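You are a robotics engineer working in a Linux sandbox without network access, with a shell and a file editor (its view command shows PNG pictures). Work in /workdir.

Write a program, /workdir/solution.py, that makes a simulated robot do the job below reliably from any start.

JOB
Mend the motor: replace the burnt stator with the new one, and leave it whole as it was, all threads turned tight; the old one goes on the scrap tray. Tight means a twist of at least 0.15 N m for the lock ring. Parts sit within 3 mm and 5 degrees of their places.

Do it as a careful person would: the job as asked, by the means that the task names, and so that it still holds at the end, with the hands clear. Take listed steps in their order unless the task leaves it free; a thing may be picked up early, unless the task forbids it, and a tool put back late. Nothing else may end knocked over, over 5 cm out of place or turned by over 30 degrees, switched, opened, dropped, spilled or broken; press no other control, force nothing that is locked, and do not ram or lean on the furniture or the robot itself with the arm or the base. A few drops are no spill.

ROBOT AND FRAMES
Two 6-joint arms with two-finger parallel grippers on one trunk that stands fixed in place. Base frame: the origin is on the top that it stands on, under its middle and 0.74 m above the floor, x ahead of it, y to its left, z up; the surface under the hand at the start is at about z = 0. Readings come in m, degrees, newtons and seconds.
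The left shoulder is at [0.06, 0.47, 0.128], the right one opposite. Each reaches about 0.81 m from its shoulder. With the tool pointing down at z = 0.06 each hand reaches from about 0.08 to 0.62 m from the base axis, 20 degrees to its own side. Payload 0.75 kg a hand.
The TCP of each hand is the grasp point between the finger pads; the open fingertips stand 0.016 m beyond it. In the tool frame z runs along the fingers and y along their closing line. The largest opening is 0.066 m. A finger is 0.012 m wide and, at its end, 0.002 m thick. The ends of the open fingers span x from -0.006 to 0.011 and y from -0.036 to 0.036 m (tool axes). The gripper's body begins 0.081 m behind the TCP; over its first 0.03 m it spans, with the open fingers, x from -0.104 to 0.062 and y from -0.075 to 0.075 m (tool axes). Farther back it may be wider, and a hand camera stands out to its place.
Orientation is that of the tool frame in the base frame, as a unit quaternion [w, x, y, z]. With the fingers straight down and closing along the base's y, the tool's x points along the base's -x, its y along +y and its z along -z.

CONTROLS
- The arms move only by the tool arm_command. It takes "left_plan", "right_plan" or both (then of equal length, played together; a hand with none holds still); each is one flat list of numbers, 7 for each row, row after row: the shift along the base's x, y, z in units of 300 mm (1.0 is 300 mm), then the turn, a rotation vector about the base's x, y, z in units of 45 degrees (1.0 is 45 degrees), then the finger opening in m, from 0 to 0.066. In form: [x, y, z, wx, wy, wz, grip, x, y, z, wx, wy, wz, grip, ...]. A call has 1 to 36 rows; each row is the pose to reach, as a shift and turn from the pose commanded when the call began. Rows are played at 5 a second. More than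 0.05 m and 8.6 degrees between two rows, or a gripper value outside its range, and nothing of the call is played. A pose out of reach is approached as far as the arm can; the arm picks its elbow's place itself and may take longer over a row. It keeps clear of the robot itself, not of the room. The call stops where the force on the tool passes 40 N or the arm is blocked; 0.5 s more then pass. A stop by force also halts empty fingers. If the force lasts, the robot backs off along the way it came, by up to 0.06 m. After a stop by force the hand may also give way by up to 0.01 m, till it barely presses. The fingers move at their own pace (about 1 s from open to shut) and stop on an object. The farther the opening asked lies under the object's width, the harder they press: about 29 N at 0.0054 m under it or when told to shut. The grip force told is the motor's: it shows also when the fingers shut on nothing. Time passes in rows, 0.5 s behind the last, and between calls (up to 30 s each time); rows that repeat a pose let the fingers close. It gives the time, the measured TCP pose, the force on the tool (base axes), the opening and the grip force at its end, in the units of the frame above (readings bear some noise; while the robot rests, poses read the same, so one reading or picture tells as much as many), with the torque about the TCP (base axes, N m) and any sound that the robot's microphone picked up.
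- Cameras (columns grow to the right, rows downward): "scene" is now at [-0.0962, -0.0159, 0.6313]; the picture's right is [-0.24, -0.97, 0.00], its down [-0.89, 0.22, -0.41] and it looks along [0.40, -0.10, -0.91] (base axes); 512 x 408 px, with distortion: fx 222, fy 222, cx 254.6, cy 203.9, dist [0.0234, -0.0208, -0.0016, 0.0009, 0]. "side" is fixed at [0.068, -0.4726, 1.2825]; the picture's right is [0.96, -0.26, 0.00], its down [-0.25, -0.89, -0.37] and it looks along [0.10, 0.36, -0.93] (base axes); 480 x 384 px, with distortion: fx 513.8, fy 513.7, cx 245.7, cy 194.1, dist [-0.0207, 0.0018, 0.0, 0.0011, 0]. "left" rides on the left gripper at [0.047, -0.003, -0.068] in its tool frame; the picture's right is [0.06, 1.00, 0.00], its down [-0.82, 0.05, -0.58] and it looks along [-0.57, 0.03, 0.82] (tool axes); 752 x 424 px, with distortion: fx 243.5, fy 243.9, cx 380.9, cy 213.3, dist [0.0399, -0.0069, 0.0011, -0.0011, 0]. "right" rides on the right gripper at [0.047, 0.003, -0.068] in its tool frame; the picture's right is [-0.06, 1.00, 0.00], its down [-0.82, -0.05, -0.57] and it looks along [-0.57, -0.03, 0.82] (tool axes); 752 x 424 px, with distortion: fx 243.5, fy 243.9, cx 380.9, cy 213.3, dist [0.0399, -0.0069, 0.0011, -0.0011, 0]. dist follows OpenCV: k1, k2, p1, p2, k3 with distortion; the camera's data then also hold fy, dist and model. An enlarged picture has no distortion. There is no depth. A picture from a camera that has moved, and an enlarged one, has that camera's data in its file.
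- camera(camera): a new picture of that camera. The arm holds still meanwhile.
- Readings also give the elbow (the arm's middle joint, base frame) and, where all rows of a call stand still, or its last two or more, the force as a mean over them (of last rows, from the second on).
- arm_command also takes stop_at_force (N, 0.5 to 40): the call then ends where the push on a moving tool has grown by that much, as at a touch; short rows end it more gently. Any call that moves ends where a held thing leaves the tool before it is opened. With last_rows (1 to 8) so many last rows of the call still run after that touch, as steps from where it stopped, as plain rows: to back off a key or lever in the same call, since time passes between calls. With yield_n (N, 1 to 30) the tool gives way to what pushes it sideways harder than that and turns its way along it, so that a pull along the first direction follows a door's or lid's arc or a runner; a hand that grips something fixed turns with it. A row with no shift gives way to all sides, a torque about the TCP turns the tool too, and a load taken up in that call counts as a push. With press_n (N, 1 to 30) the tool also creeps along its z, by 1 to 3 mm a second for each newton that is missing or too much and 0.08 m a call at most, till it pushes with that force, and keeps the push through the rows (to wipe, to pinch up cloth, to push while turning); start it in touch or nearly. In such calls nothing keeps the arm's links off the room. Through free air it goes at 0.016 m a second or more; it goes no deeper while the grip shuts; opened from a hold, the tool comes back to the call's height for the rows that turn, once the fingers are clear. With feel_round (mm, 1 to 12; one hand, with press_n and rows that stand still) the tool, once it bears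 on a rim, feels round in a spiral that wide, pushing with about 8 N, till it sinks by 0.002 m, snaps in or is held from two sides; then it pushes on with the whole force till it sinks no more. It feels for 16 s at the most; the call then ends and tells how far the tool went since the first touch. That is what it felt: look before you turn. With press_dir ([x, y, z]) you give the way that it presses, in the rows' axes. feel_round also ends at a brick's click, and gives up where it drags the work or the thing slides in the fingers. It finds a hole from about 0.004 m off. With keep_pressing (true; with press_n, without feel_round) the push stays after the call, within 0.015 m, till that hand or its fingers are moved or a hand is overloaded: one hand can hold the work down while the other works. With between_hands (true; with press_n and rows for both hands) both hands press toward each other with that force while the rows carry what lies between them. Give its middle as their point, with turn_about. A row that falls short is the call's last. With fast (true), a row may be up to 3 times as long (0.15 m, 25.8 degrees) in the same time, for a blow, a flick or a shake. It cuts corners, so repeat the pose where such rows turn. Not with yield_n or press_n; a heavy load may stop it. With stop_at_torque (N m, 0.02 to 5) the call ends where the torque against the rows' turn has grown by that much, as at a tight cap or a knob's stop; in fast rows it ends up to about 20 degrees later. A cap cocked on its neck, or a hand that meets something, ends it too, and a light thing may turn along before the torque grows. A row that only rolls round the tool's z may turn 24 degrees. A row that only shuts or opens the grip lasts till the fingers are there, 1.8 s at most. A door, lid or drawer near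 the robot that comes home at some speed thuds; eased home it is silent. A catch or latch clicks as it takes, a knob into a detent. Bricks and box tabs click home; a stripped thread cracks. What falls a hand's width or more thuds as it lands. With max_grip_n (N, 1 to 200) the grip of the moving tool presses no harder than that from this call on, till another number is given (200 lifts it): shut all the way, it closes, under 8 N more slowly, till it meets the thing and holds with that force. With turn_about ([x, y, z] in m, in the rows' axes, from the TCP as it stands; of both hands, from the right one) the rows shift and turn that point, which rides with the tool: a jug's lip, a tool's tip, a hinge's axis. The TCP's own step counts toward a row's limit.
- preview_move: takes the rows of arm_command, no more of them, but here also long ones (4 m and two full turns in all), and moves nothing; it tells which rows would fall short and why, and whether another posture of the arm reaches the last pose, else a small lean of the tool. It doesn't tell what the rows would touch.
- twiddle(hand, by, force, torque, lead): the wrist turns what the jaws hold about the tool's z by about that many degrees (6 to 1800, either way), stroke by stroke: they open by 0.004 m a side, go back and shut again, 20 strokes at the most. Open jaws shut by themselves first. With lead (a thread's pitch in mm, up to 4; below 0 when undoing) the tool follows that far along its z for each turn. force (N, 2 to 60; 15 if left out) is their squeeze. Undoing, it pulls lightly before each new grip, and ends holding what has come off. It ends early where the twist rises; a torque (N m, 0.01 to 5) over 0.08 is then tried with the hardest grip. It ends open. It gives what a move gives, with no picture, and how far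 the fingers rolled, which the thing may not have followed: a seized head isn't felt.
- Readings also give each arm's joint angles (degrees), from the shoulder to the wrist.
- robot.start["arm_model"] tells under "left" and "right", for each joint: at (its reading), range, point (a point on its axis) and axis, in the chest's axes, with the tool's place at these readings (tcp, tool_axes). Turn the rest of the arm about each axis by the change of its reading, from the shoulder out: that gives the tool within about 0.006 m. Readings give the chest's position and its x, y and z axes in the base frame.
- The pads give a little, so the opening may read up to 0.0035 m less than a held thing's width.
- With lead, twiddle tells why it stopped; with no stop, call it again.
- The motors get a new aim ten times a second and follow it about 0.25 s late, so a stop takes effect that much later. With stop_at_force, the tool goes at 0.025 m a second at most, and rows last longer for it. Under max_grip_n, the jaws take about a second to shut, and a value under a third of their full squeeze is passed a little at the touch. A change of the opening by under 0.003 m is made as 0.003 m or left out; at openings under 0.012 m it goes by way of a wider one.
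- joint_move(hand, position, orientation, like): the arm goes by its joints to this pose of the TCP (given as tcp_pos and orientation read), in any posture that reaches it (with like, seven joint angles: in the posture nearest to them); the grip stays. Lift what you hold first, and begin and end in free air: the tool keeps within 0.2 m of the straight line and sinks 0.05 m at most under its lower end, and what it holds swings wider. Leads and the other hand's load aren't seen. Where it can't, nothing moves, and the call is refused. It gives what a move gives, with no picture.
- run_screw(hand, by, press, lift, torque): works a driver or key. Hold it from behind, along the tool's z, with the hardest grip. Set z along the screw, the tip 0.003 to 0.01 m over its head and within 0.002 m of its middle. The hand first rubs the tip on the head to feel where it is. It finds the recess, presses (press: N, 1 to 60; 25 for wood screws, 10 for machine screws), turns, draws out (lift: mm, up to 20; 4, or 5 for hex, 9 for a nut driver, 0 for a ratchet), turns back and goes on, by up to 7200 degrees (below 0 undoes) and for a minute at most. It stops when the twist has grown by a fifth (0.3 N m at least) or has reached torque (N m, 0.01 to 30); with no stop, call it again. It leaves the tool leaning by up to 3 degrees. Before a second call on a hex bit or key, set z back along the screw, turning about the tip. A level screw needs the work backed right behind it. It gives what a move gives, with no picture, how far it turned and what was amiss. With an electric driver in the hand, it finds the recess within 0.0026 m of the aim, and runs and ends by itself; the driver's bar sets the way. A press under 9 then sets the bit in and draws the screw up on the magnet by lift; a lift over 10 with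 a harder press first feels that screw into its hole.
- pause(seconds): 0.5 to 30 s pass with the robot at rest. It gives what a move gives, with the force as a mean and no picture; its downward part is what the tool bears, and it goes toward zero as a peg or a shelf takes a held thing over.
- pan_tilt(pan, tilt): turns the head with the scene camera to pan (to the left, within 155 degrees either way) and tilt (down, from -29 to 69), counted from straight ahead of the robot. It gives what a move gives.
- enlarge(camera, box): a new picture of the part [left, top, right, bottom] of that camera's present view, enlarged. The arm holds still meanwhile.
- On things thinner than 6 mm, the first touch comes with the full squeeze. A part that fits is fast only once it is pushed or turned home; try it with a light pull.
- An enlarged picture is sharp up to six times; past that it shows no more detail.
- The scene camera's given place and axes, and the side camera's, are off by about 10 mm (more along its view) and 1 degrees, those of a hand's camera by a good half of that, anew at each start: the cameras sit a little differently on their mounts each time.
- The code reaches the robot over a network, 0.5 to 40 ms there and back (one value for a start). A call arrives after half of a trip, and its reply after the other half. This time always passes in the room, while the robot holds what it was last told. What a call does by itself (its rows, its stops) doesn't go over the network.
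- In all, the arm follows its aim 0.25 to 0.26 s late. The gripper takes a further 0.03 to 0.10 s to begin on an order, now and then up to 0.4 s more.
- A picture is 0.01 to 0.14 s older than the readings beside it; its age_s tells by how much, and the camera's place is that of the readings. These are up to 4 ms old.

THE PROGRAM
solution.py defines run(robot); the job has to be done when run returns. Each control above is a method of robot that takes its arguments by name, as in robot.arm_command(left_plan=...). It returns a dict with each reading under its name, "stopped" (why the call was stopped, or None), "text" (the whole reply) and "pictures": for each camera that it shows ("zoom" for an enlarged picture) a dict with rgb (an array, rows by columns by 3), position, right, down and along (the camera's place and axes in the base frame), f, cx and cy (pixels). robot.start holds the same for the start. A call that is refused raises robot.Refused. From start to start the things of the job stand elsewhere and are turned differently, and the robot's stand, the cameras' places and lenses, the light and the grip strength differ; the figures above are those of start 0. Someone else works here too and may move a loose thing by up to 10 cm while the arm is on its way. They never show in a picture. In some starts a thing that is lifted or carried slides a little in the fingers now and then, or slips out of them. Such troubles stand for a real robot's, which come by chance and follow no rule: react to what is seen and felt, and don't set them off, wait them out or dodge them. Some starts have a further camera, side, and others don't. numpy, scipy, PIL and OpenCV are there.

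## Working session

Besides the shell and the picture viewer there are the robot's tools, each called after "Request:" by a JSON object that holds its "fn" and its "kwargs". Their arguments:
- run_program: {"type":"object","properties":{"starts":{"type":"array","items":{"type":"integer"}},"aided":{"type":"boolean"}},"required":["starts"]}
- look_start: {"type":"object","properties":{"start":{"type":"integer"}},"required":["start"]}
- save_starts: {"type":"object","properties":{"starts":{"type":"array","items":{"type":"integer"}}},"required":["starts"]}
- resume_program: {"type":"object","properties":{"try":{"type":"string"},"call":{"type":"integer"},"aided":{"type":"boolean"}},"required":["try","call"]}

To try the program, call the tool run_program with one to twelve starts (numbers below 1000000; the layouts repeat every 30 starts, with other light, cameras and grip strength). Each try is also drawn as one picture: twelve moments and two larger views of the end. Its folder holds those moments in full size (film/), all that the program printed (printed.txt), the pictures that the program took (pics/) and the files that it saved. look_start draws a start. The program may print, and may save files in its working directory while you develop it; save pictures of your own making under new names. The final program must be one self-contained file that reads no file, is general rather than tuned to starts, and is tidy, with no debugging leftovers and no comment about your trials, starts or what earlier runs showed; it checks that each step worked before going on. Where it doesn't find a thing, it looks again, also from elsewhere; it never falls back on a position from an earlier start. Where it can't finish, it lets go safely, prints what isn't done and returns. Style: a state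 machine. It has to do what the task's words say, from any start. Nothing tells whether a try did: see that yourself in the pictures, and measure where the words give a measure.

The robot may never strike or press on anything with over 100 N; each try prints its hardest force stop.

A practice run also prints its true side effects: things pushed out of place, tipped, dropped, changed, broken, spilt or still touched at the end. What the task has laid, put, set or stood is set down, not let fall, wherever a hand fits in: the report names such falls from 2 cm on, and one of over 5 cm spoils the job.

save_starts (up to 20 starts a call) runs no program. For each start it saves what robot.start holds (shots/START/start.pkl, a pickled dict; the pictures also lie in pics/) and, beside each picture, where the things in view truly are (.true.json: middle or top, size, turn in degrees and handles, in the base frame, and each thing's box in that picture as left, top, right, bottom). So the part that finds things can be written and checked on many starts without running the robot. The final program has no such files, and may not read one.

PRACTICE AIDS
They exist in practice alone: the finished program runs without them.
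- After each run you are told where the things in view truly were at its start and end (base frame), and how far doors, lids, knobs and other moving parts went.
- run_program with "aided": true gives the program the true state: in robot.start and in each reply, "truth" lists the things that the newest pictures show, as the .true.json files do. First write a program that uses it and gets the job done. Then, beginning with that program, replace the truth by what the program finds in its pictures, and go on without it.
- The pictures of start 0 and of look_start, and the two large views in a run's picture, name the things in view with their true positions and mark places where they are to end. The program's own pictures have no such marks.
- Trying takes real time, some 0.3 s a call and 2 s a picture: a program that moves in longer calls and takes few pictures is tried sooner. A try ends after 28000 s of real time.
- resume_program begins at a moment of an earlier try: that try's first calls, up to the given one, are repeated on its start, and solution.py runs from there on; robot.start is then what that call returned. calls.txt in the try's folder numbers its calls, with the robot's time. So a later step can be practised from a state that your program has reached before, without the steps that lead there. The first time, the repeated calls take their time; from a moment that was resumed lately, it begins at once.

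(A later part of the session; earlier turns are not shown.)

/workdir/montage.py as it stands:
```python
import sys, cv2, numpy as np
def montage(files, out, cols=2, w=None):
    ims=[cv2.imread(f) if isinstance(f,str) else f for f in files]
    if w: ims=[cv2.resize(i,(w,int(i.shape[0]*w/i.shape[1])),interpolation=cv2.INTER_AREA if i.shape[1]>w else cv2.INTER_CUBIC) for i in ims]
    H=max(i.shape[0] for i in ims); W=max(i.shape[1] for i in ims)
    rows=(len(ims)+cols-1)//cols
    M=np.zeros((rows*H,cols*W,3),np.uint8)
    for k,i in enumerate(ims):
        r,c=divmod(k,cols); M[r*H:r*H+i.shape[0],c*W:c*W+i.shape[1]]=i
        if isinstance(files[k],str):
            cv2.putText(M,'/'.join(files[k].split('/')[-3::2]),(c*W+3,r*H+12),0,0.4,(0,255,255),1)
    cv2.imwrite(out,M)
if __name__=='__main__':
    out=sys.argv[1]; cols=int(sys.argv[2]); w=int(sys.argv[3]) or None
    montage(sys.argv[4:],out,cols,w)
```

```bash
cd /workdir; cat src/g_things.py dv.py devhelp.py t_scene.py
```

```text
# ---------------------------------------------------------------- the things, each in its own frame with z up

TUBE_TOP = 0.0873


class Thing:
    """Something to be found in pictures and kept clear of."""

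    name = ""
    period = 0              # degrees of turn after which its edges look the same; 0 if it is round
    mark = ("", 0.0, 0.0)   # colour, radius and height of the patch that it is searched by
    solids = ()             # what hides other things from a camera
    bulk = ()               # upright cylinders (x, y, radius, low, high) that the hands keep clear of

    def __init__(self):
        self.pose = None

    def edges(self, eye):
        raise NotImplementedError

    def model(self, eye):
        edges = self.edges(eye)
        return edges[~behind(eye, edges.points, self.solids)]

    def cloud(self):
        """Points on its underside."""
        return np.concatenate([circle(k * r, low, "", 6 + int(200 * k * r), (x, y)).points
                               for x, y, r, low, _ in self.bulk for k in (1.0, 0.6, 0.2)[:1 + 2 * (r > 0.05)]])

    def box(self):
        _, radius, height = self.mark
        return [(x, y, height + z) for x in (-radius, radius) for y in (-radius, radius) for z in (-radius, radius)]


def square(eye, half, low, high, colour, name):
    """The silhouette of a flat square box."""
    edges = Edges()
    for k in range(4):
        out, across = toward(90 * k), 0.87 * half * toward(90 * k + 90)
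        side_shows = eye @ out > half + 0.1 * eye[2] * (low > 0)
        middle = half * out + EZ * (low if side_shows else high)
        edges += line(middle - across, middle + across, EZ if side_shows else -out, colour, 20, name)
    return edges


CORNERS = 0.0723 * np.array([(1, 1), (-1, 1), (-1, -1), (1, -1)])


class Stand(Thing):
    name, period, mark = "thrust stand", 90, ("blue", 0.086, 0.01)
    solids = [(0, 0, 0.0235, 0.052, 0.054), (0, 0, 0.015, 0.055, 0.059), (0, 0, 0.0055, 0.059, 0.085)]
    bulk = [(0, 0, 0.095, 0, 0.016), (0, 0, 0.025, 0, TUBE_TOP), (0, 0, 0.065, 0, 0.05),
            *[(x, y, 0.02, 0, 0.025) for x, y in CORNERS]]

    def edges(self, eye):
        edges = square(eye, 0.086, 0.0035, 0.0115, "blue", "plate")
        for corner in CORNERS:
            edges += outline(eye, 0.008, 0.013, 0.0242, "yellow", 24, corner, "socket")
        edges += outline(eye, 0.0248, 0.051, 0.055, "-blue", 48, name="flange")
        return edges + circle(0.0029, 0.0863, "dark", 16, name="hole")


class ScrapTray(Thing):
    name, period, mark = "scrap tray", 90, ("red", 0.06, 0.014)
    bulk = [(0, 0, 0.085, 0, 0.028)]
    floor = 0.004

    def edges(self, eye):
        return square(eye, 0.06, 0.0, 0.028, "red", "rim")


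class Part(Thing):
    """A part of the motor. Its origin is the middle of its underside."""

    seat = 0.0              # height of its origin on the stand
    entry = TUBE_TOP        # the height from which down the stand guides it
    push = 12.0             # the force that takes it home (N)
    grip = (0.0, 0.0)       # height of the fingertips on it, and its width there
    sides = None            # the hand's yaws from which it is taken; None for any
    tilts = (0, 10, 15, 20)
    pattern = None          # repeat (degrees), radii and height of the orange pattern that tells its turn

    def __init__(self, mounted=True):
        super().__init__()
        self.mounted, self.home_yaw = mounted, 0.0


class Guard(Part):
    name, period, mark = "wire guard", 90, ("yellow", 0.012, 0.137)
    seat, entry, push, grip, sides = 0.012, 0.0242, 25.0, (0.128, 0.024), (45, 135, 225, 315)
    solids = [(0, 0, 0.016, 0.12, 0.124), (0, 0, 0.011, 0.126, 0.144)]
    bulk = [(0, 0, 0.104, 0.075, 0.123), (0, 0, 0.016, 0.119, 0.146), *[(x, y, 0.003, 0, 0.1) for x, y in CORNERS]]

    def edges(self, eye):
        edges = outline(eye, 0.012, 0.1248, 0.1453, "yellow", 48, name="knob", bevel=0.001)
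        for radius, z in ((0.1021, 0.0769), (0.1021, 0.0989), (0.07, 0.121), (0.04, 0.121)):
            edges += wire(circle(radius, z, "wire", 48, name="cage"), 0.0013)
        for k in range(8):
            out, across = toward(45 * k), toward(45 * k + 90)
            edges += wire(line(0.02 * out + 0.121 * EZ, 0.08 * out + 0.121 * EZ, across, "wire", 10, "cage"), 0.0013)
            if k % 2:
                edges += wire(line(0.1022 * out + 0.006 * EZ, 0.1022 * out + 0.07 * EZ, across, "wire", 20, "leg"),
                              0.0025)
        return edges

    def box(self):
        return [(x, y, z) for x, y in CORNERS for z in (0, 0.146)]


class Rotor(Part):
    name, mark = "rotor", ("teal", 0.0188, 0.018)
    seat, push, grip, sides, tilts = 0.06, 25.0, (0.0445, 0.018), (90, 270), (0, -8, 8)
    pattern = (180, np.linspace(0.025, 0.08, 12), 0.039)
    solids = [(0, 0, 0.0175, 0.001, 0.028), (0, 0, 0.008, 0.03, 0.052), ((-0.085, -0.007, 0.036), (0.085, 0.007, 0.042))]
    bulk = [(0, 0, 0.019, 0, 0.054), *[(x, 0, 0.011, 0.034, 0.044) for x in np.arange(-0.08, 0.081, 0.02)]]

    def edges(self, eye):
        return (outline(eye, 0.0188, 0.0, 0.0292, "teal", 64, name="bell", bevel=0.001)
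                + outline(eye, 0.009, 0.043, 0.0534, "any", 32, name="nut", bevel=0.001))

    def box(self):
        return [(x, y, z) for x in (-0.02, 0.02) for y in (-0.02, 0.02) for z in (0, 0.055)]


class Ring(Part):
    name, mark = "lock ring", ("yellow", 0.012, 0.006)
    seat, push, grip, tilts = 0.0772, 8.0, (0.002, 0.024), (0,)
    solids = [(0, 0, 0.0108, 0.0005, 0.008)]
    bulk = [(0, 0, 0.012, 0, 0.009)]

    def edges(self, eye):
        return (outline(eye, 0.0119, 0.0, 0.0088, "yellow", 56, name="rim")
                + circle(0.0061, 0.0088, "any", 24, name="bore"))


class NewStator(Part):
    name, mark = "new stator", ("coil", 0.0153, 0.01)
    seat, grip = 0.0622, (0.005, 0.0305)
    pattern = (30, np.linspace(0.0095, 0.013, 5), 0.0135)
    solids = [(0, 0, 0.0135, 0.002, 0.0125)]
    bulk = [(0, 0, 0.016, 0, 0.015)]

    def edges(self, eye):
        return (outline(eye, 0.0153, 0.0017, 0.0133, "green", 72, name="teeth")
                + circle(0.00835, 0.015, "green", 36, name="hub") + circle(0.0063, 0.015, "any", 24, name="bore"))


class OldStator(NewStator):
    name, mark, pattern = "burnt stator", ("dark", 0.0153, 0.008), None

    def edges(self, eye):
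        return outline(eye, 0.0153, 0.0017, 0.0133, "dark", 72, name="teeth")


class SparesTray(Thing):
    name, bulk = "spares tray", [(0, 0, 0.078, 0, 0.013)]


# ---------------------------------------------------------------- finding things in pictures

def hidden_by(things, camera, covered=None):
    """A test of which points (camera frame) lie behind these things, or are covered otherwise."""
    def hidden(points):
        flat = points.reshape(-1, 3)
        out = np.zeros(len(flat), bool) if covered is None else covered(flat)
        for thing in things:
            T = inv(thing.pose) @ camera
            out = out | behind(T[:3, 3], apply(T, flat), thing.solids)
        return out.reshape(points.shape[:-1])

    return hidden


def sweep(view, camera, thing, centre, span, covered=None, count=4):
    """Places on the level of centre, within span of it, where a picture shows the thing's colour patch."""
    colour, radius, height = thing.mark
    step = np.clip(radius / 3, 0.004, 0.012)
    grid = np.stack(np.meshgrid(*[np.arange(-s, s + 1e-6, step) for s in span], [height], indexing="ij"), -1)[:, :, 0]
    means = []
    for ring in (0.65, 1.65):
        points = apply(inv(camera), (centre + grid)[:, :, None] + circle(ring * radius, 0, "", 12).points)
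        pixels = view.project(points)
        valid = view.inside(pixels) & (points[..., 2] > 0.02) & (True if covered is None else ~covered(points))
        means.append(((view.sample(view.map(colour), pixels) * valid).sum(2) / np.maximum(valid.sum(2), 1),
                      valid.mean(2)))
    score = (means[0][0] - means[1][0]) * np.minimum(1, 2 * np.minimum(means[0][1], means[1][1])) ** 2
    peaks = (score == ndimage.maximum_filter(score, int(2 * radius / step) + 1)) & (score > max(0.04, score.max() / 4))
    return (centre + grid[peaks] - height * EZ)[np.argsort(-score[peaks])[:count]]


def align(views, camera, thing, place, yaw, slack, covered=None):
    """The best fit of a thing that stands upright near a place; its turn is kept near yaw where it looks the same."""
    yaws = yaw + (np.arange(-thing.period / 2, thing.period / 2, 9) if thing.period else np.zeros(1))
    distance = np.linalg.norm(place - camera[:3, 3])
    reach = 1000 * np.clip(0.3 * thing.mark[1], 0.005, 0.009) / distance
    tries = []
    for y in yaws:
        guess = inv(camera) @ shift(*place) @ turn(EZ, y)
        for scale in (0.94, 1.0, 1.06):
            scaled = shift(*((scale - 1) * apply(guess, thing.mark[2] * EZ))) @ guess
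            pose, score = best_shift(views[-1], thing.model, scaled, 0.5 * thing.mark[1] / distance, covered)
            rough = refine(views[-1:], thing.model, pose, slack, [reach, reach / 2], covered, guess)
            tries.append((rough.share() + score, rough.pose, guess))
    return max((refine(views, thing.model, pose, slack, [reach, reach / 2, reach / 4, 4], covered, guess)
                for _, pose, guess in sorted(tries, key=lambda t: -t[0])[:3]), key=Fit.share)


def pattern_turn(view, thing, T, covered=None):
    """By how many degrees a part's orange pattern is turned from its x axis; None if it can't be made out."""
    period, radii, height = thing.pattern
    points = apply(T, [circle(radius, height, "", 360).points for radius in radii])
    pixels = view.project(points)
    valid = view.inside(pixels) & (True if covered is None else ~covered(points))
    orange = np.clip(view.sample(view.map("orange"), pixels), 0, 0.5) * valid
    folded = orange.reshape(-1, period).sum(0) / np.maximum(valid.reshape(-1, period).sum(0), len(radii) / 2)
    if folded.max() - folded.min() < 0.08:
        return None
    weight = np.maximum(folded - (0.65 * folded.max() + 0.35 * folded.min()), 0)
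    return np.angle((weight * np.exp(2j * np.pi * (np.arange(period) + 0.5) / period)).sum()) * period / (2 * np.pi)
import json, pickle, glob, sys, os
import numpy as np, cv2
np.set_printoptions(precision=4, suppress=True, linewidth=170)
for f in sorted(glob.glob('/workdir/src/*.py')):
    exec(compile(open(f).read(),f,'exec'))
from montage import montage
def loadpic(path):
    d=json.load(open(path[:-4]+'.json')); d['rgb']=cv2.imread(path)[...,::-1].copy(); return d
def loadview(path): return View(loadpic(path))
def quatT(p,q): return frame(Rotation.from_quat([q[1],q[2],q[3],q[0]]).as_matrix(),p)
def bgr(v): return np.ascontiguousarray(v.rgb[...,::-1]).astype(np.uint8)
def crop(v,box,k=4,grid=10):
    x0,y0,x1,y1=box; im=cv2.resize(bgr(v)[y0:y1,x0:x1],None,fx=k,fy=k,interpolation=cv2.INTER_CUBIC)
    for x in range(-(-x0//grid)*grid,x1,grid): cv2.putText(im,str(x),(int((x-x0+.5)*k),10),0,0.3,(0,0,255)); cv2.line(im,(int((x-x0+.5)*k),0),(int((x-x0+.5)*k),5),(0,0,255))
    for y in range(-(-y0//grid)*grid,y1,grid): cv2.putText(im,str(y),(6,int((y-y0+.5)*k)),0,0.3,(0,0,255)); cv2.line(im,(0,int((y-y0+.5)*k)),(5,int((y-y0+.5)*k)),(0,0,255))
    return im
def overlay(view, edges, T, im=None, k=1, col=(255,0,255), covered=None):
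    if im is None: im=cv2.resize(bgr(view),None,fx=k,fy=k,interpolation=cv2.INTER_CUBIC)
    edges=in_sight(view,edges,T,covered)
    if len(edges):
        for p in view.project(apply(T,edges.points)):
            cv2.circle(im,tuple(int(round(((x+.5)*k-.5)*8)) for x in p),10,col,-1,cv2.LINE_AA,3)
    return im
from scipy.optimize import least_squares
def bundle(obs, make, p0, free, rounds=(5,3,3), verbose=True):
    """obs: list of dict(views,T,cov); make(p)->model(eye)."""
    p=dict(p0)
    for reach in rounds:
        data=[]
        for o in obs:
            eye=inv(o['T'])[:3,3]; mk=o.get('make',make)
            e=mk(p)(eye); e.idx=np.arange(len(e))
            for v in o['views']:
                part=in_sight(v,e,o['T'],o.get('cov'))
                if len(part)==0: continue
                at,n,cl=find_edges(v,part,o['T'],max(2.5,reach*.001*v.focal[0]))
                data.append((o,eye,v,part.idx,at,n,cl,len(e),part.name))
        def res(pp,Ts):
            out=[]
            for o,eye,v,idx,at,n,cl,N,_ in data:
                e=o.get('make',make)(pp)(eye)
                if len(e)!=N: out.append(None); continue
                out.append(((v.project(apply(Ts[id(o)],e.points[idx]))-at)*n).sum(1))
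            return out
        Ts={id(o):o['T'] for o in obs}
        r0=res(p,Ts); off=np.cumsum([0]+[len(r) for r in r0]); J=np.zeros((off[-1],len(free)+6*len(obs)))
        for k,name in enumerate(free):
            pp=dict(p); pp[name]+=1e-7
            for i,r in enumerate(res(pp,Ts)):
                if r is not None: J[off[i]:off[i+1],k]=(r-r0[i])/1e-7
        oi={id(o):i for i,o in enumerate(obs)}
        for k in range(6):
            for i,r in enumerate(res(p,{a:nudge(T,1e-6*np.eye(6)[k]) for a,T in Ts.items()})):
                J[off[i]:off[i+1],len(free)+6*oi[id(data[i][0])]+k]=(r-r0[i])/1e-6
        r=np.concatenate(r0); cl=np.concatenate([d[6] for d in data]); x=np.zeros(J.shape[1])
        reg=np.r_[np.full(len(free),1/.003**2),np.concatenate([1/np.array(o.get('sig',[.02]*3+[.1]*3))**2 for o in obs])]
        for s in (3,2,1.2,.8,.8):
            w=cl/(1+((r+J@x)/s)**2)**2
            H=J.T@(J*w[:,None])+np.diag(reg); x=-np.linalg.solve(H,J.T@(w*r))
        for k,name in enumerate(free): p[name]+=x[k]
        for i,o in enumerate(obs): o['T']=nudge(o['T'],x[len(free)+6*i:][:6])
    sd=np.sqrt(np.diag(np.linalg.inv(H))); rr=r+J@x; names=np.concatenate([d[8] for d in data])
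    if verbose:
        print({n:f'{p[n]*1000:.2f}+-{sd[k]*1000:.2f}' for k,n in enumerate(free)})
        print({str(n):(round(float(((np.abs(rr)<1.5)&(cl>.3))[names==n].mean()),2),round(float(np.median(np.abs(rr[names==n]))),2)) for n in np.unique(names)})
    return p
def loadlog(run):
    L=pickle.load(open(run+'/log.pkl','rb')); fs=[f for f in sorted(glob.glob(run+'/pics/*.png')) if '/000_' not in f]
    assert len(fs)==len(L),(len(fs),len(L))
    for l,f in zip(L,fs): l['view']=loadview(f); l['file']=f
    return L
def loadrec(run):
    L=pickle.load(open(run+'/rec.pkl','rb'))
    for l in L:
        vs=[]
        for d in l['views']:
            v=View.__new__(View); v.__dict__=dict(d); v.rgb=d['rgb'].astype(np.float32); v.height,v.width=v.rgb.shape[:2]; v.maps={}; vs.append(v)
        l['views']=vs
    return L
import pickle
np.set_printoptions(precision=4, suppress=True, linewidth=160)
LOG=[]
def truth_of(robot_reply,T):
    for t in robot_reply.get('truth',[]) or []:
        if 'centre' in t: T[t['name']]=t
def rec(a,tag,views,**kw):
    LOG.append(dict(tag=tag,hand=a.name,views=[dict(rgb=v.rgb.astype(np.uint8),focal=v.focal,centre=v.centre,dist=v.dist,pose=v.pose) for v in views],tic=a.tool_in_camera,opening=a.opening,cam=a.camera(),joints=a.joints,**kw))
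    pickle.dump(LOG,open('rec.pkl','wb'))
def show(a,tag=''):
    T=a.pose(); print(f"{tag} t={a.reply['time']} tip={(a.tip()*1000).round(1)} yaw={yaw_of(T):.1f} lean={np.degrees(rotvec(turn(EZ,-yaw_of(T))@T@inv(DOWN)))[:2].round(1)} F={a.force} T={a.torque} w={a.opening} gf={a.reply[a.name+'_grip_force']} {a.reply['stopped'] or ''}", *[l for l in a.reply['text'].split('\n') if not l.startswith(('time','left','right','chest','head'))])
def stand_model(guard,rotor):
    solids=[(0,0,.024,.051,.053)]+[(0,0,.0175,.061,.088)]*rotor+[(0,0,.016,.132,.136),(0,0,.011,.138,.156)]*guard
    def m(eye):
        e=plate_edges(eye)
        if guard: e+=outline(eye,.012,.1373,.1578,'yellow',48,name='knob',bevel=.001)
        if rotor: e+=outline(eye,.0185,.06,.0897,'teal',48,name='bell',bevel=.001)
        return e[~behind(eye,e.points,solids)]
    return m
def fix(a,S,m,coarse=False,tag='fix',zoom=None):
    v=a.look(); vs=[v]; g=inv(a.camera())@S; cov=a.cover()
    if coarse:
        c=[]
        for roll in (-4,0,4):
            for k in (.92,1,1.08):
                g1=turn(unit(g[:3,3]),roll)@g; g1[:3,3]*=k
                c.append(best_shift(v,m,g1,.17,cov))
        f=max([refine(vs,m,x,[.03]*3+[5]*3,[40,25,15,8,5],cov,prior=g) for x,_ in sorted(c,key=lambda t:-t[1])[:3]],key=Fit.share)
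    else: f=refine(vs,m,g,[.005]*3+[1.5]*3,[30,20,12,8,5],cov)
    if zoom is not None:
        vs.append(a.look(box_round(v,apply(f.pose,zoom)))); f=refine(vs,m,f.pose,[.005]*3+[1.5]*3,[8,5,4],cov,prior=g)
    true=S@inv(f.pose)@a.tool_in_camera; d=difference(true,a.pose())
    a.anchor(true); print(tag,'share %.2f doubt %.2f'%(f.share(),f.doubt((0,0,.09))*1000),'corr',(d[:3]*1000).round(1),np.degrees(d[3:]).round(2)); rec(a,tag,vs,T=f.pose)
def zbox(r,z0,z1): return [(x,y,z) for x in(-r,r) for y in(-r,r) for z in(z0,z1)]
PL=[]
_play=Arm.play
def play_logged(self,way,**o):
    b,s=self.joints.copy(),self.slack.copy(); r=_play(self,way,**o)
    PL.append(dict(h=self.name,n=len(way),before=b,slack=s,goal=way[-1],after=self.joints.copy(),F=self.force,t=r['time']))
    pickle.dump(PL,open('play.pkl','wb'))
    for k,v in r.items():
        if 'reach' in k: print('!!',k,v)
    return r
Arm.play=play_logged
def calib(a):
    vs=[a.look(),a.look([240,90,540,259])]; f=find_fingers(vs,a.tool_in_camera,a.opening); print('fingers',f.share()); a.tool_in_camera=f.pose; rec(a,'fingers',vs)
def scene_zoom(robot,S,pts):
    v=View(robot.start['pictures']['scene'])
    robot.enlarge(camera='scene',box=[int(x) for x in box_round(v,apply(inv(v.pose)@S,pts))])
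def arms(robot):
    for n in ('left','right'):
        if n not in robot.start['pictures']: robot.start['pictures'][n]=robot.camera(camera=n)['pictures'][n]
    return Arm(robot,'left'),Arm(robot,'right')
def snap(a,tag,pts=None,S=np.eye(4)):
    v=a.look(); vs=[v]
    if pts is not None: vs.append(a.look(box_round(v,apply(inv(a.camera())@S,pts))))
    rec(a,tag,vs,T=inv(a.camera())@S)
from dv import *
import time
def truth(i): return {t['name']:t for t in json.load(open(f'shots/{i}/pics/000_scene.true.json'))['things'] if 'centre' in t}
for i in range(20):
    v=View(pickle.load(open(f'shots/{i}/start.pkl','rb'))['pictures']['scene']); T=truth(i); out=f'{i:2d}'
    for th,n in ((Stand(),'thrust stand'),(ScrapTray(),'scrap tray'),(NewStator(),'new stator')):
        t0=time.time(); c=sweep(v,v.pose,th,np.array([.3,0,0]),(.3,.55)); tr=np.array(T[n]['centre'])
        out+=f' | {n[:5]} '+' '.join(f'{np.linalg.norm((p-tr)[:2])*1000:.0f}' for p in c)
        if th.period:
            for p in c[:2]:
                f=align([v],v.pose,th,p,0,[.02,.02,.01,1,1,10]); W=v.pose@f.pose
                out+=f' [{f.share():.2f} {((W[:3,3]-tr*[1,1,0])*1000).round(0)} {wrap(heading(W[:3,0])-T[n]["yaw"],90):.1f}]'
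        out+=f' {time.time()-t0:.1f}s'
    print(out)
```

```bash
cd /workdir; git add -A src dv.py devhelp.py montage.py >/dev/null 2>&1; git commit -qm wip; cat e.py; cat shots/0/pics/000_scene.true.json | head -c 3500; ls runs; python3 montage.py v/a.png 4 480 shots/{0,1,2,3,4,5,6,7,8,9,10,11}/pics/000_scene.png
```

```text
def run(robot):
    c=np.array([.227,-.067,0]); S=shift(*c)@turn(EZ,-73)
    l,a=arms(robot)
    P=np.array([.002,0,.016])
    def axial(z,yaw,c=c): return shift(*(c+z*EZ))@turn(EZ,yaw)@DOWN@shift(*-P)
    a.move(shift(0,0,.03)@a.pose()); a.set_grip(OPEN); calib(a)
    m=stand_model(0,0); fix(a,S,m,True)
    z=.0815
    for k in range(6):
        yaw=-28
        a.move(axial(.10,yaw_of(a.pose()))); T=axial(.10,yaw); a.move(T); fix(a,S,m,True,zoom=zbox(.02,.05,.09)); print(a.settle(T,P,within=.0008,tries=4)); 
        T=axial(z,yaw); a.move(T,.01); print(a.settle(T,P,within=.0008,tries=4),a.miss(T,P)[:3]*1000)
        a.set_grip(0); show(a,'grip')
        for yaw in (62,152):
            a.move(axial(z,yaw),turn_step=8); show(a,'turn')
        z0=a.tip()[2]
        for dz in (.002,.004): 
            a.move(shift(0,0,.0025)@a.pose()); show(a,'pull')
        if a.tip()[2]>z0+.0025: break
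        a.move(shift(0,0,-.003)@a.pose())
        a.set_grip(.04); show(a,'open')
        z+=.0005
    a.move(axial(.10,yaw),.004); show(a,'up'); fix(a,S,m,zoom=zbox(.02,.05,.11))
    yaw=62
    a.move(axial(.10,yaw)); a.move(axial(.10,yaw,c-.03*toward(yaw))); fix(a,S,m,zoom=zbox(.02,.05,.11))
    p=c+.055*toward(17); yaw=107
    a.move(axial(.10,yaw,p)); a.move(axial(.03,yaw,p)); fix(a,S,m,zoom=zbox(.02,.0,.09))
    for z in (.02,.017,.014,.011):
        a.move(axial(z,yaw,p),.01); show(a,f'down {z}')
    a.set_grip(.035); a.move(axial(.04,yaw,p)); snap(a,'ring parked',zbox(.02,0,.02),shift(*p)); a.move(axial(.11,yaw,p)); a.set_grip(OPEN)
    for yaw,back,z,tilt in ((107,-.035,.12,-10),(62,0,.10,0)):
        a.move(hand_pose(c-back*toward(yaw)+z*EZ,yaw,tilt)); fix(a,S,m,True,tag='ring',zoom=zbox(.02,.05,.09))
    T=hand_pose(c+.066*EZ,yaw); a.move(T,.01); print(a.settle(T,within=.0008,tries=4)); a.set_grip(0); show(a,'grip'); fix(a,S,m,tag='stator',zoom=zbox(.02,.05,.09))
    for z in (.068,.072,.076,.08,.085,.09,.1,.11):
        a.move(hand_pose(c+z*EZ,yaw),.005); show(a,f'lift {z}'); 
    fix(a,S,m,tag='stator up',zoom=zbox(.02,.05,.12))
    p=np.array([.293,-.324,0]); a.move(hand_pose(p+.11*EZ,yaw)); snap(a,'scrap'); 
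    for z in (.03,.015,.011,.008,.005):
        a.move(hand_pose(p+z*EZ,yaw),.01); show(a,f'down {z}')
    a.set_grip(.045); a.move(hand_pose(p+.04*EZ,yaw)); snap(a,'scrapped',zbox(.02,0,.02),shift(*p)); a.move(hand_pose(p+.12*EZ,yaw)); a.set_grip(OPEN)
    for yaw,back,z,tilt in ((107,-.035,.12,-10),(62,0,.10,0),(17,.02,.09,15),(107,.02,.08,25)):
        a.move(hand_pose(c-back*toward(yaw)+z*EZ,yaw,tilt)); fix(a,S,m,True,tag='bare',zoom=zbox(.02,.05,.09))
    a.move(hand_pose((.3,-.3,.2),30))
    l.read(a.reply); p=np.array([.285,.229,0])
    l.move(hand_pose(p+.1*EZ,-40)); calib(l); snap(l,'new',zbox(.03,0,.02),shift(*p))
    l.move(hand_pose(p+.04*EZ,-40)); snap(l,'new',zbox(.02,0,.02),shift(*p))
    l.move(hand_pose(p+.04*EZ+.04*toward(-40),-40,-15)); snap(l,'new',zbox(.02,0,.02),shift(*p))
{"time_s": 0.0, "things": [{"name": "thrust stand", "centre": [0.205, 0.009, 0.043], "size": [0.172, 0.172, 0.086], "yaw": -43.0, "tilt": 0, "foot_top_z": [0.0, 0.086], "box": [183, 164, 260, 233]}, {"name": "new stator", "centre": [0.314, 0.251, 0.012], "size": [0.031, 0.031, 0.015], "yaw": -85.0, "tilt": 0, "foot_top_z": [0.004, 0.019], "box": [134, 176, 146, 187]}, {"name": "propeller rotor", "centre": [0.205, 0.009, 0.087], "size": [0.178, 0.038, 0.053], "yaw": -43.0, "tilt": 0, "foot_top_z": [0.06, 0.113], "box": [199, 159, 236, 208]}, {"name": "wire guard", "centre": [0.205, 0.009, 0.085], "size": [0.207, 0.207, 0.146], "yaw": -43.0, "tilt": 0, "foot_top_z": [0.012, 0.158], "box": [178, 148, 256, 226]}, {"name": "scrap tray", "top": [0.316, -0.287, 0.004], "size": [0.11, 0.11], "yaw": -76.0}, {"name": "spares tray", "centre": [0.314, 0.251, 0.007], "size": [0.11, 0.11, 0.013], "yaw": -85.0, "tilt": 0, "foot_top_z": [0.0, 0.013], "box": [121, 162, 162, 203]}, {"name": "motor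 leaflet", "centre": [0.544, 0.072, 0.133], "size": [0.42, 0.193, 0.265], "yaw": -84.0, "tilt": 0, "foot_top_z": [0.0, 0.265], "box": [79, 16, 251, 156]}, {"name": "scrap tray", "centre": [0.316, -0.287, 0.014], "size": [0.12, 0.12, 0.028], "yaw": -76.0, "tilt": 0, "foot_top_z": [0.0, 0.028], "box": [278, 127, 327, 172]}]}002_start0
003_start2
004_start2
005_start19
006_start1
006_start4
006_start7
007_start19
008_start19
009_start19
010_start19
011_start19
012_start19
013_start19
014_start19
015_start19
016_start19bash: git: command not found
```

View /workdir/v/a.png

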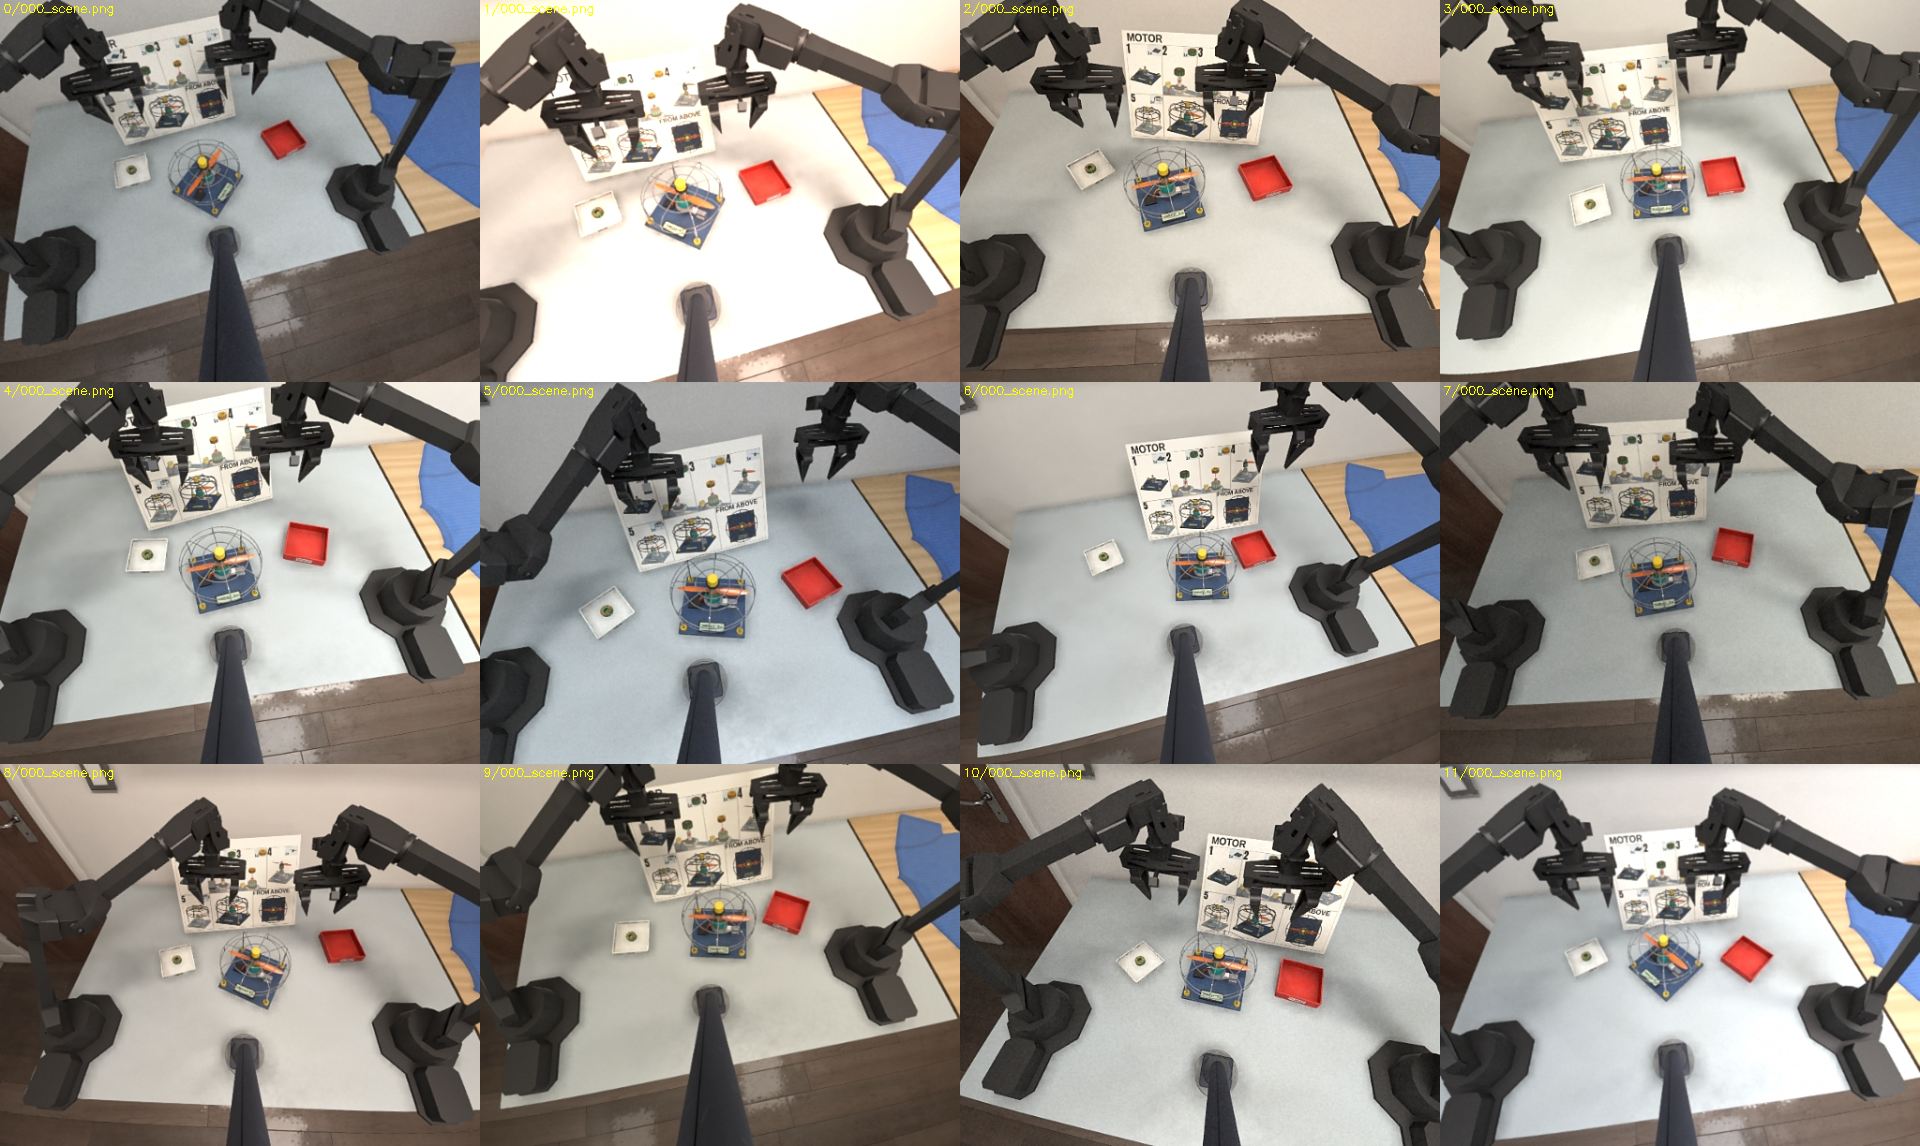

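```bash
cd /workdir; ls runs/016_start19/pics | grep png | wc -l; python3 montage.py v/a.png 4 480 $(ls runs/016_start19/pics/*.png | tail -36); tail -50 runs/016_start19/printed.txt; tail -5 runs/016_start19/calls.txt
```

```text
42
fingers 0.9940476190476191
fix share 0.87 doubt 0.84 corr [ 4.5 -6.8 -0.1] [-1.25  1.15  3.63]
fix share 0.95 doubt 0.61 corr [-2.   0.1 -0.3] [ 0.24 -0.02  0.02]
False
False [-0.1569 -1.3094  2.0065]
grip t=236.8 tip=[226.3 -66.7  79.5] yaw=-28.2 lean=[-0.3  0.2] F=[-1.7  1.5  0.8] T=[-0.12 -0.05 -0.05] w=0.022 gf=32.7 
turn t=239.7 tip=[226.  -66.6  80.1] yaw=62.0 lean=[2.  2.1] F=[-2.1 -4.7 -2.1] T=[ 0.1  -0.38 -0.1 ] w=0.022 gf=33.5 
turn t=242.6 tip=[225.9 -66.3  80.8] yaw=-207.6 lean=[ 2.4 -1.3] F=[0.3 5.7 1.3] T=[-0.2  -0.03 -0.04] w=0.022 gf=32.7 
pull t=243.4 tip=[226.3 -66.4  83.3] yaw=-207.5 lean=[ 2.5 -1.4] F=[-1.8 -2.8 -3.1] T=[ 0.03 -0.08 -0.04] w=0.022 gf=33.0 
pull t=244.1 tip=[226.3 -66.5  85.3] yaw=-207.5 lean=[ 2.7 -1.4] F=[-1.8 -1.4 -4. ] T=[ 0.01 -0.04 -0.06] w=0.022 gf=33.5 
up t=245.4 tip=[233.1 -65.4 101.9] yaw=-208.2 lean=[-0.4 -0.2] F=[ 2.5  6.7 -0.9] T=[0.07 0.02 0.03] w=0.022 gf=33.0 
fix share 0.87 doubt 0.42 corr [ 1.8 -0.6  0.1] [-0.65  0.04 -0.02]
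fix share 0.97 doubt 0.45 corr [-1.3 -0.9 -0.3] [ 0.29  0.32 -0.06]
fix share 0.89 doubt 2.20 corr [ 1.   1.7 -0.8] [-0.4  -0.14  0.23]
down 0.02 t=253.6 tip=[282.1 -51.8  19.4] yaw=-252.9 lean=[-0.3  0. ] F=[1.4 1.4 2.5] T=[-0.06  0.08  0.01] w=0.022 gf=33.3 
down 0.017 t=254.3 tip=[280.6 -52.1  16.6] yaw=-252.9 lean=[-0.2  0.2] F=[1.2 0.  2.1] T=[-0.09 -0.04  0.08] w=0.022 gf=32.8 
down 0.014 t=255.0 tip=[280.  -51.1  15.4] yaw=-253.1 lean=[-0.1 -0.2] F=[1.7 2.2 7. ] T=[-0.21 -0.03 -0.03] w=0.022 gf=32.5 
down 0.011 t=255.7 tip=[279.9 -50.5  14.8] yaw=-253.0 lean=[-0.2 -0.4] F=[ 0.   0.3 12.8] T=[-0.28  0.15 -0.07] w=0.022 gf=32.8 
ring share 0.97 doubt 1.58 corr [-1.2 -1.5  1.2] [ 0.36 -0.13 -0.14]
ring share 0.90 doubt 0.77 corr [ 0.8  0.1 -0.1] [0.09 0.67 0.06]
True
grip t=268.1 tip=[226.4 -67.7  63.9] yaw=61.9 lean=[ 0.1 -0.1] F=[-1.  -2.3  0.2] T=[ 0.14 -0.09 -0.02] w=0.0289 gf=32.6 
stator share 0.99 doubt 0.40 corr [-0.2 -0.4 -0.1] [-0.06 -0.17 -0.11]
lift 0.068 t=269.0 tip=[226.4 -68.2  66.8] yaw=62.3 lean=[-0.   0.3] F=[-1.2 -4.9 -3.2] T=[ 0.08 -0.07 -0.02] w=0.0289 gf=33.1 
lift 0.072 t=269.9 tip=[226.5 -67.9  68.7] yaw=62.2 lean=[-0.   0.5] F=[-1.1 -1.3 -4.4] T=[ 0.03 -0.04  0.09] w=0.0289 gf=33.0 
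lift 0.076 t=270.8 tip=[226.7 -67.4  73.9] yaw=62.1 lean=[0.  0.6] F=[-1.4 -1.3 -4.5] T=[ 0.03 -0.08  0.07] w=0.0289 gf=32.7 
lift 0.08 t=271.7 tip=[227.1 -67.4  80.8] yaw=61.9 lean=[-0. -0.] F=[ 0.1 -1.6 -4.4] T=[ 0.11 -0.01  0.04] w=0.0289 gf=33.0 
lift 0.085 t=272.5 tip=[227.4 -67.6  85.3] yaw=61.9 lean=[-0.1 -0.1] F=[-0.9 -1.9 -5. ] T=[0.04 0.03 0.01] w=0.0289 gf=33.1 
lift 0.09 t=273.2 tip=[228.8 -64.6  92. ] yaw=61.8 lean=[-0.1 -0.4] F=[ 0.7 -0.3 -4.3] T=[0.07 0.04 0.08] w=0.0289 gf=33.1 
lift 0.1 t=274.1 tip=[227.9 -65.1 101.8] yaw=61.9 lean=[ 0.1 -0.6] F=[ 0.  -0.7 -3.7] T=[ 0.02 -0.11 -0.04] w=0.0289 gf=32.8 
lift 0.11 t=275.1 tip=[227.6 -65.5 111.2] yaw=61.9 lean=[ 0.1 -0.2] F=[ 0.4 -0.7 -4.4] T=[ 0.02 -0.08 -0.04] w=0.0289 gf=33.0 
stator up share 0.92 doubt 0.40 corr [-0.5  0.3  0.1] [ 0.08 -0.08  0.09]
down 0.03 t=280.2 tip=[ 292.1 -327.    32.3] yaw=62.2 lean=[ 0.  -0.9] F=[0.2 1.8 1.8] T=[ 0.    0.03 -0.1 ] w=0.0289 gf=33.0 
down 0.015 t=281.1 tip=[ 290.7 -327.9   12.2] yaw=61.5 lean=[-0.   0.6] F=[1.3 0.1 1.8] T=[0.01 0.09 0.05] w=0.0289 gf=32.8 
down 0.011 t=282.0 tip=[ 290.9 -326.5    8.4] yaw=61.7 lean=[0.  0.7] F=[-1.5 -1.5  0.3] T=[-0.05  0.08  0.01] w=0.0289 gf=32.7 
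down 0.008 t=282.8 tip=[ 291.6 -324.4    6.7] yaw=62.1 lean=[0.2 0.2] F=[-3.  -0.7  1. ] T=[-0.06  0.03  0.03] w=0.0289 gf=33.6 
down 0.005 t=283.5 tip=[ 293.1 -323.4    6. ] yaw=62.2 lean=[-0.  -0.2] F=[-0.4  0.9  9.7] T=[-0.01  0.15 -0.02] w=0.0289 gf=33.2 
bare share 0.97 doubt 1.58 corr [ 0.7 -0.4 -0. ] [-0.02 -0.02 -0.06]
bare share 0.95 doubt 0.68 corr [-0.2  0.4  0.1] [0.08 0.1  0.07]
!! right hand out of reach, approached as far as the arm can row 7 (row 7: the arm would meet the robot's body; short by 0.002 m and 4.0 degrees)
bare share 0.94 doubt 0.42 corr [-0.6  0.5 -0.2] [0.12 0.14 0.01]
bare share 0.95 doubt 0.41 corr [ 0.7 -1.5 -0.7] [-0.62  0.11  0.14]
fingers 1.0
336 305.0 s camera
337 305.0 s enlarge
338 306.2 s arm_command
339 306.2 s camera
340 306.2 s enlarge
```

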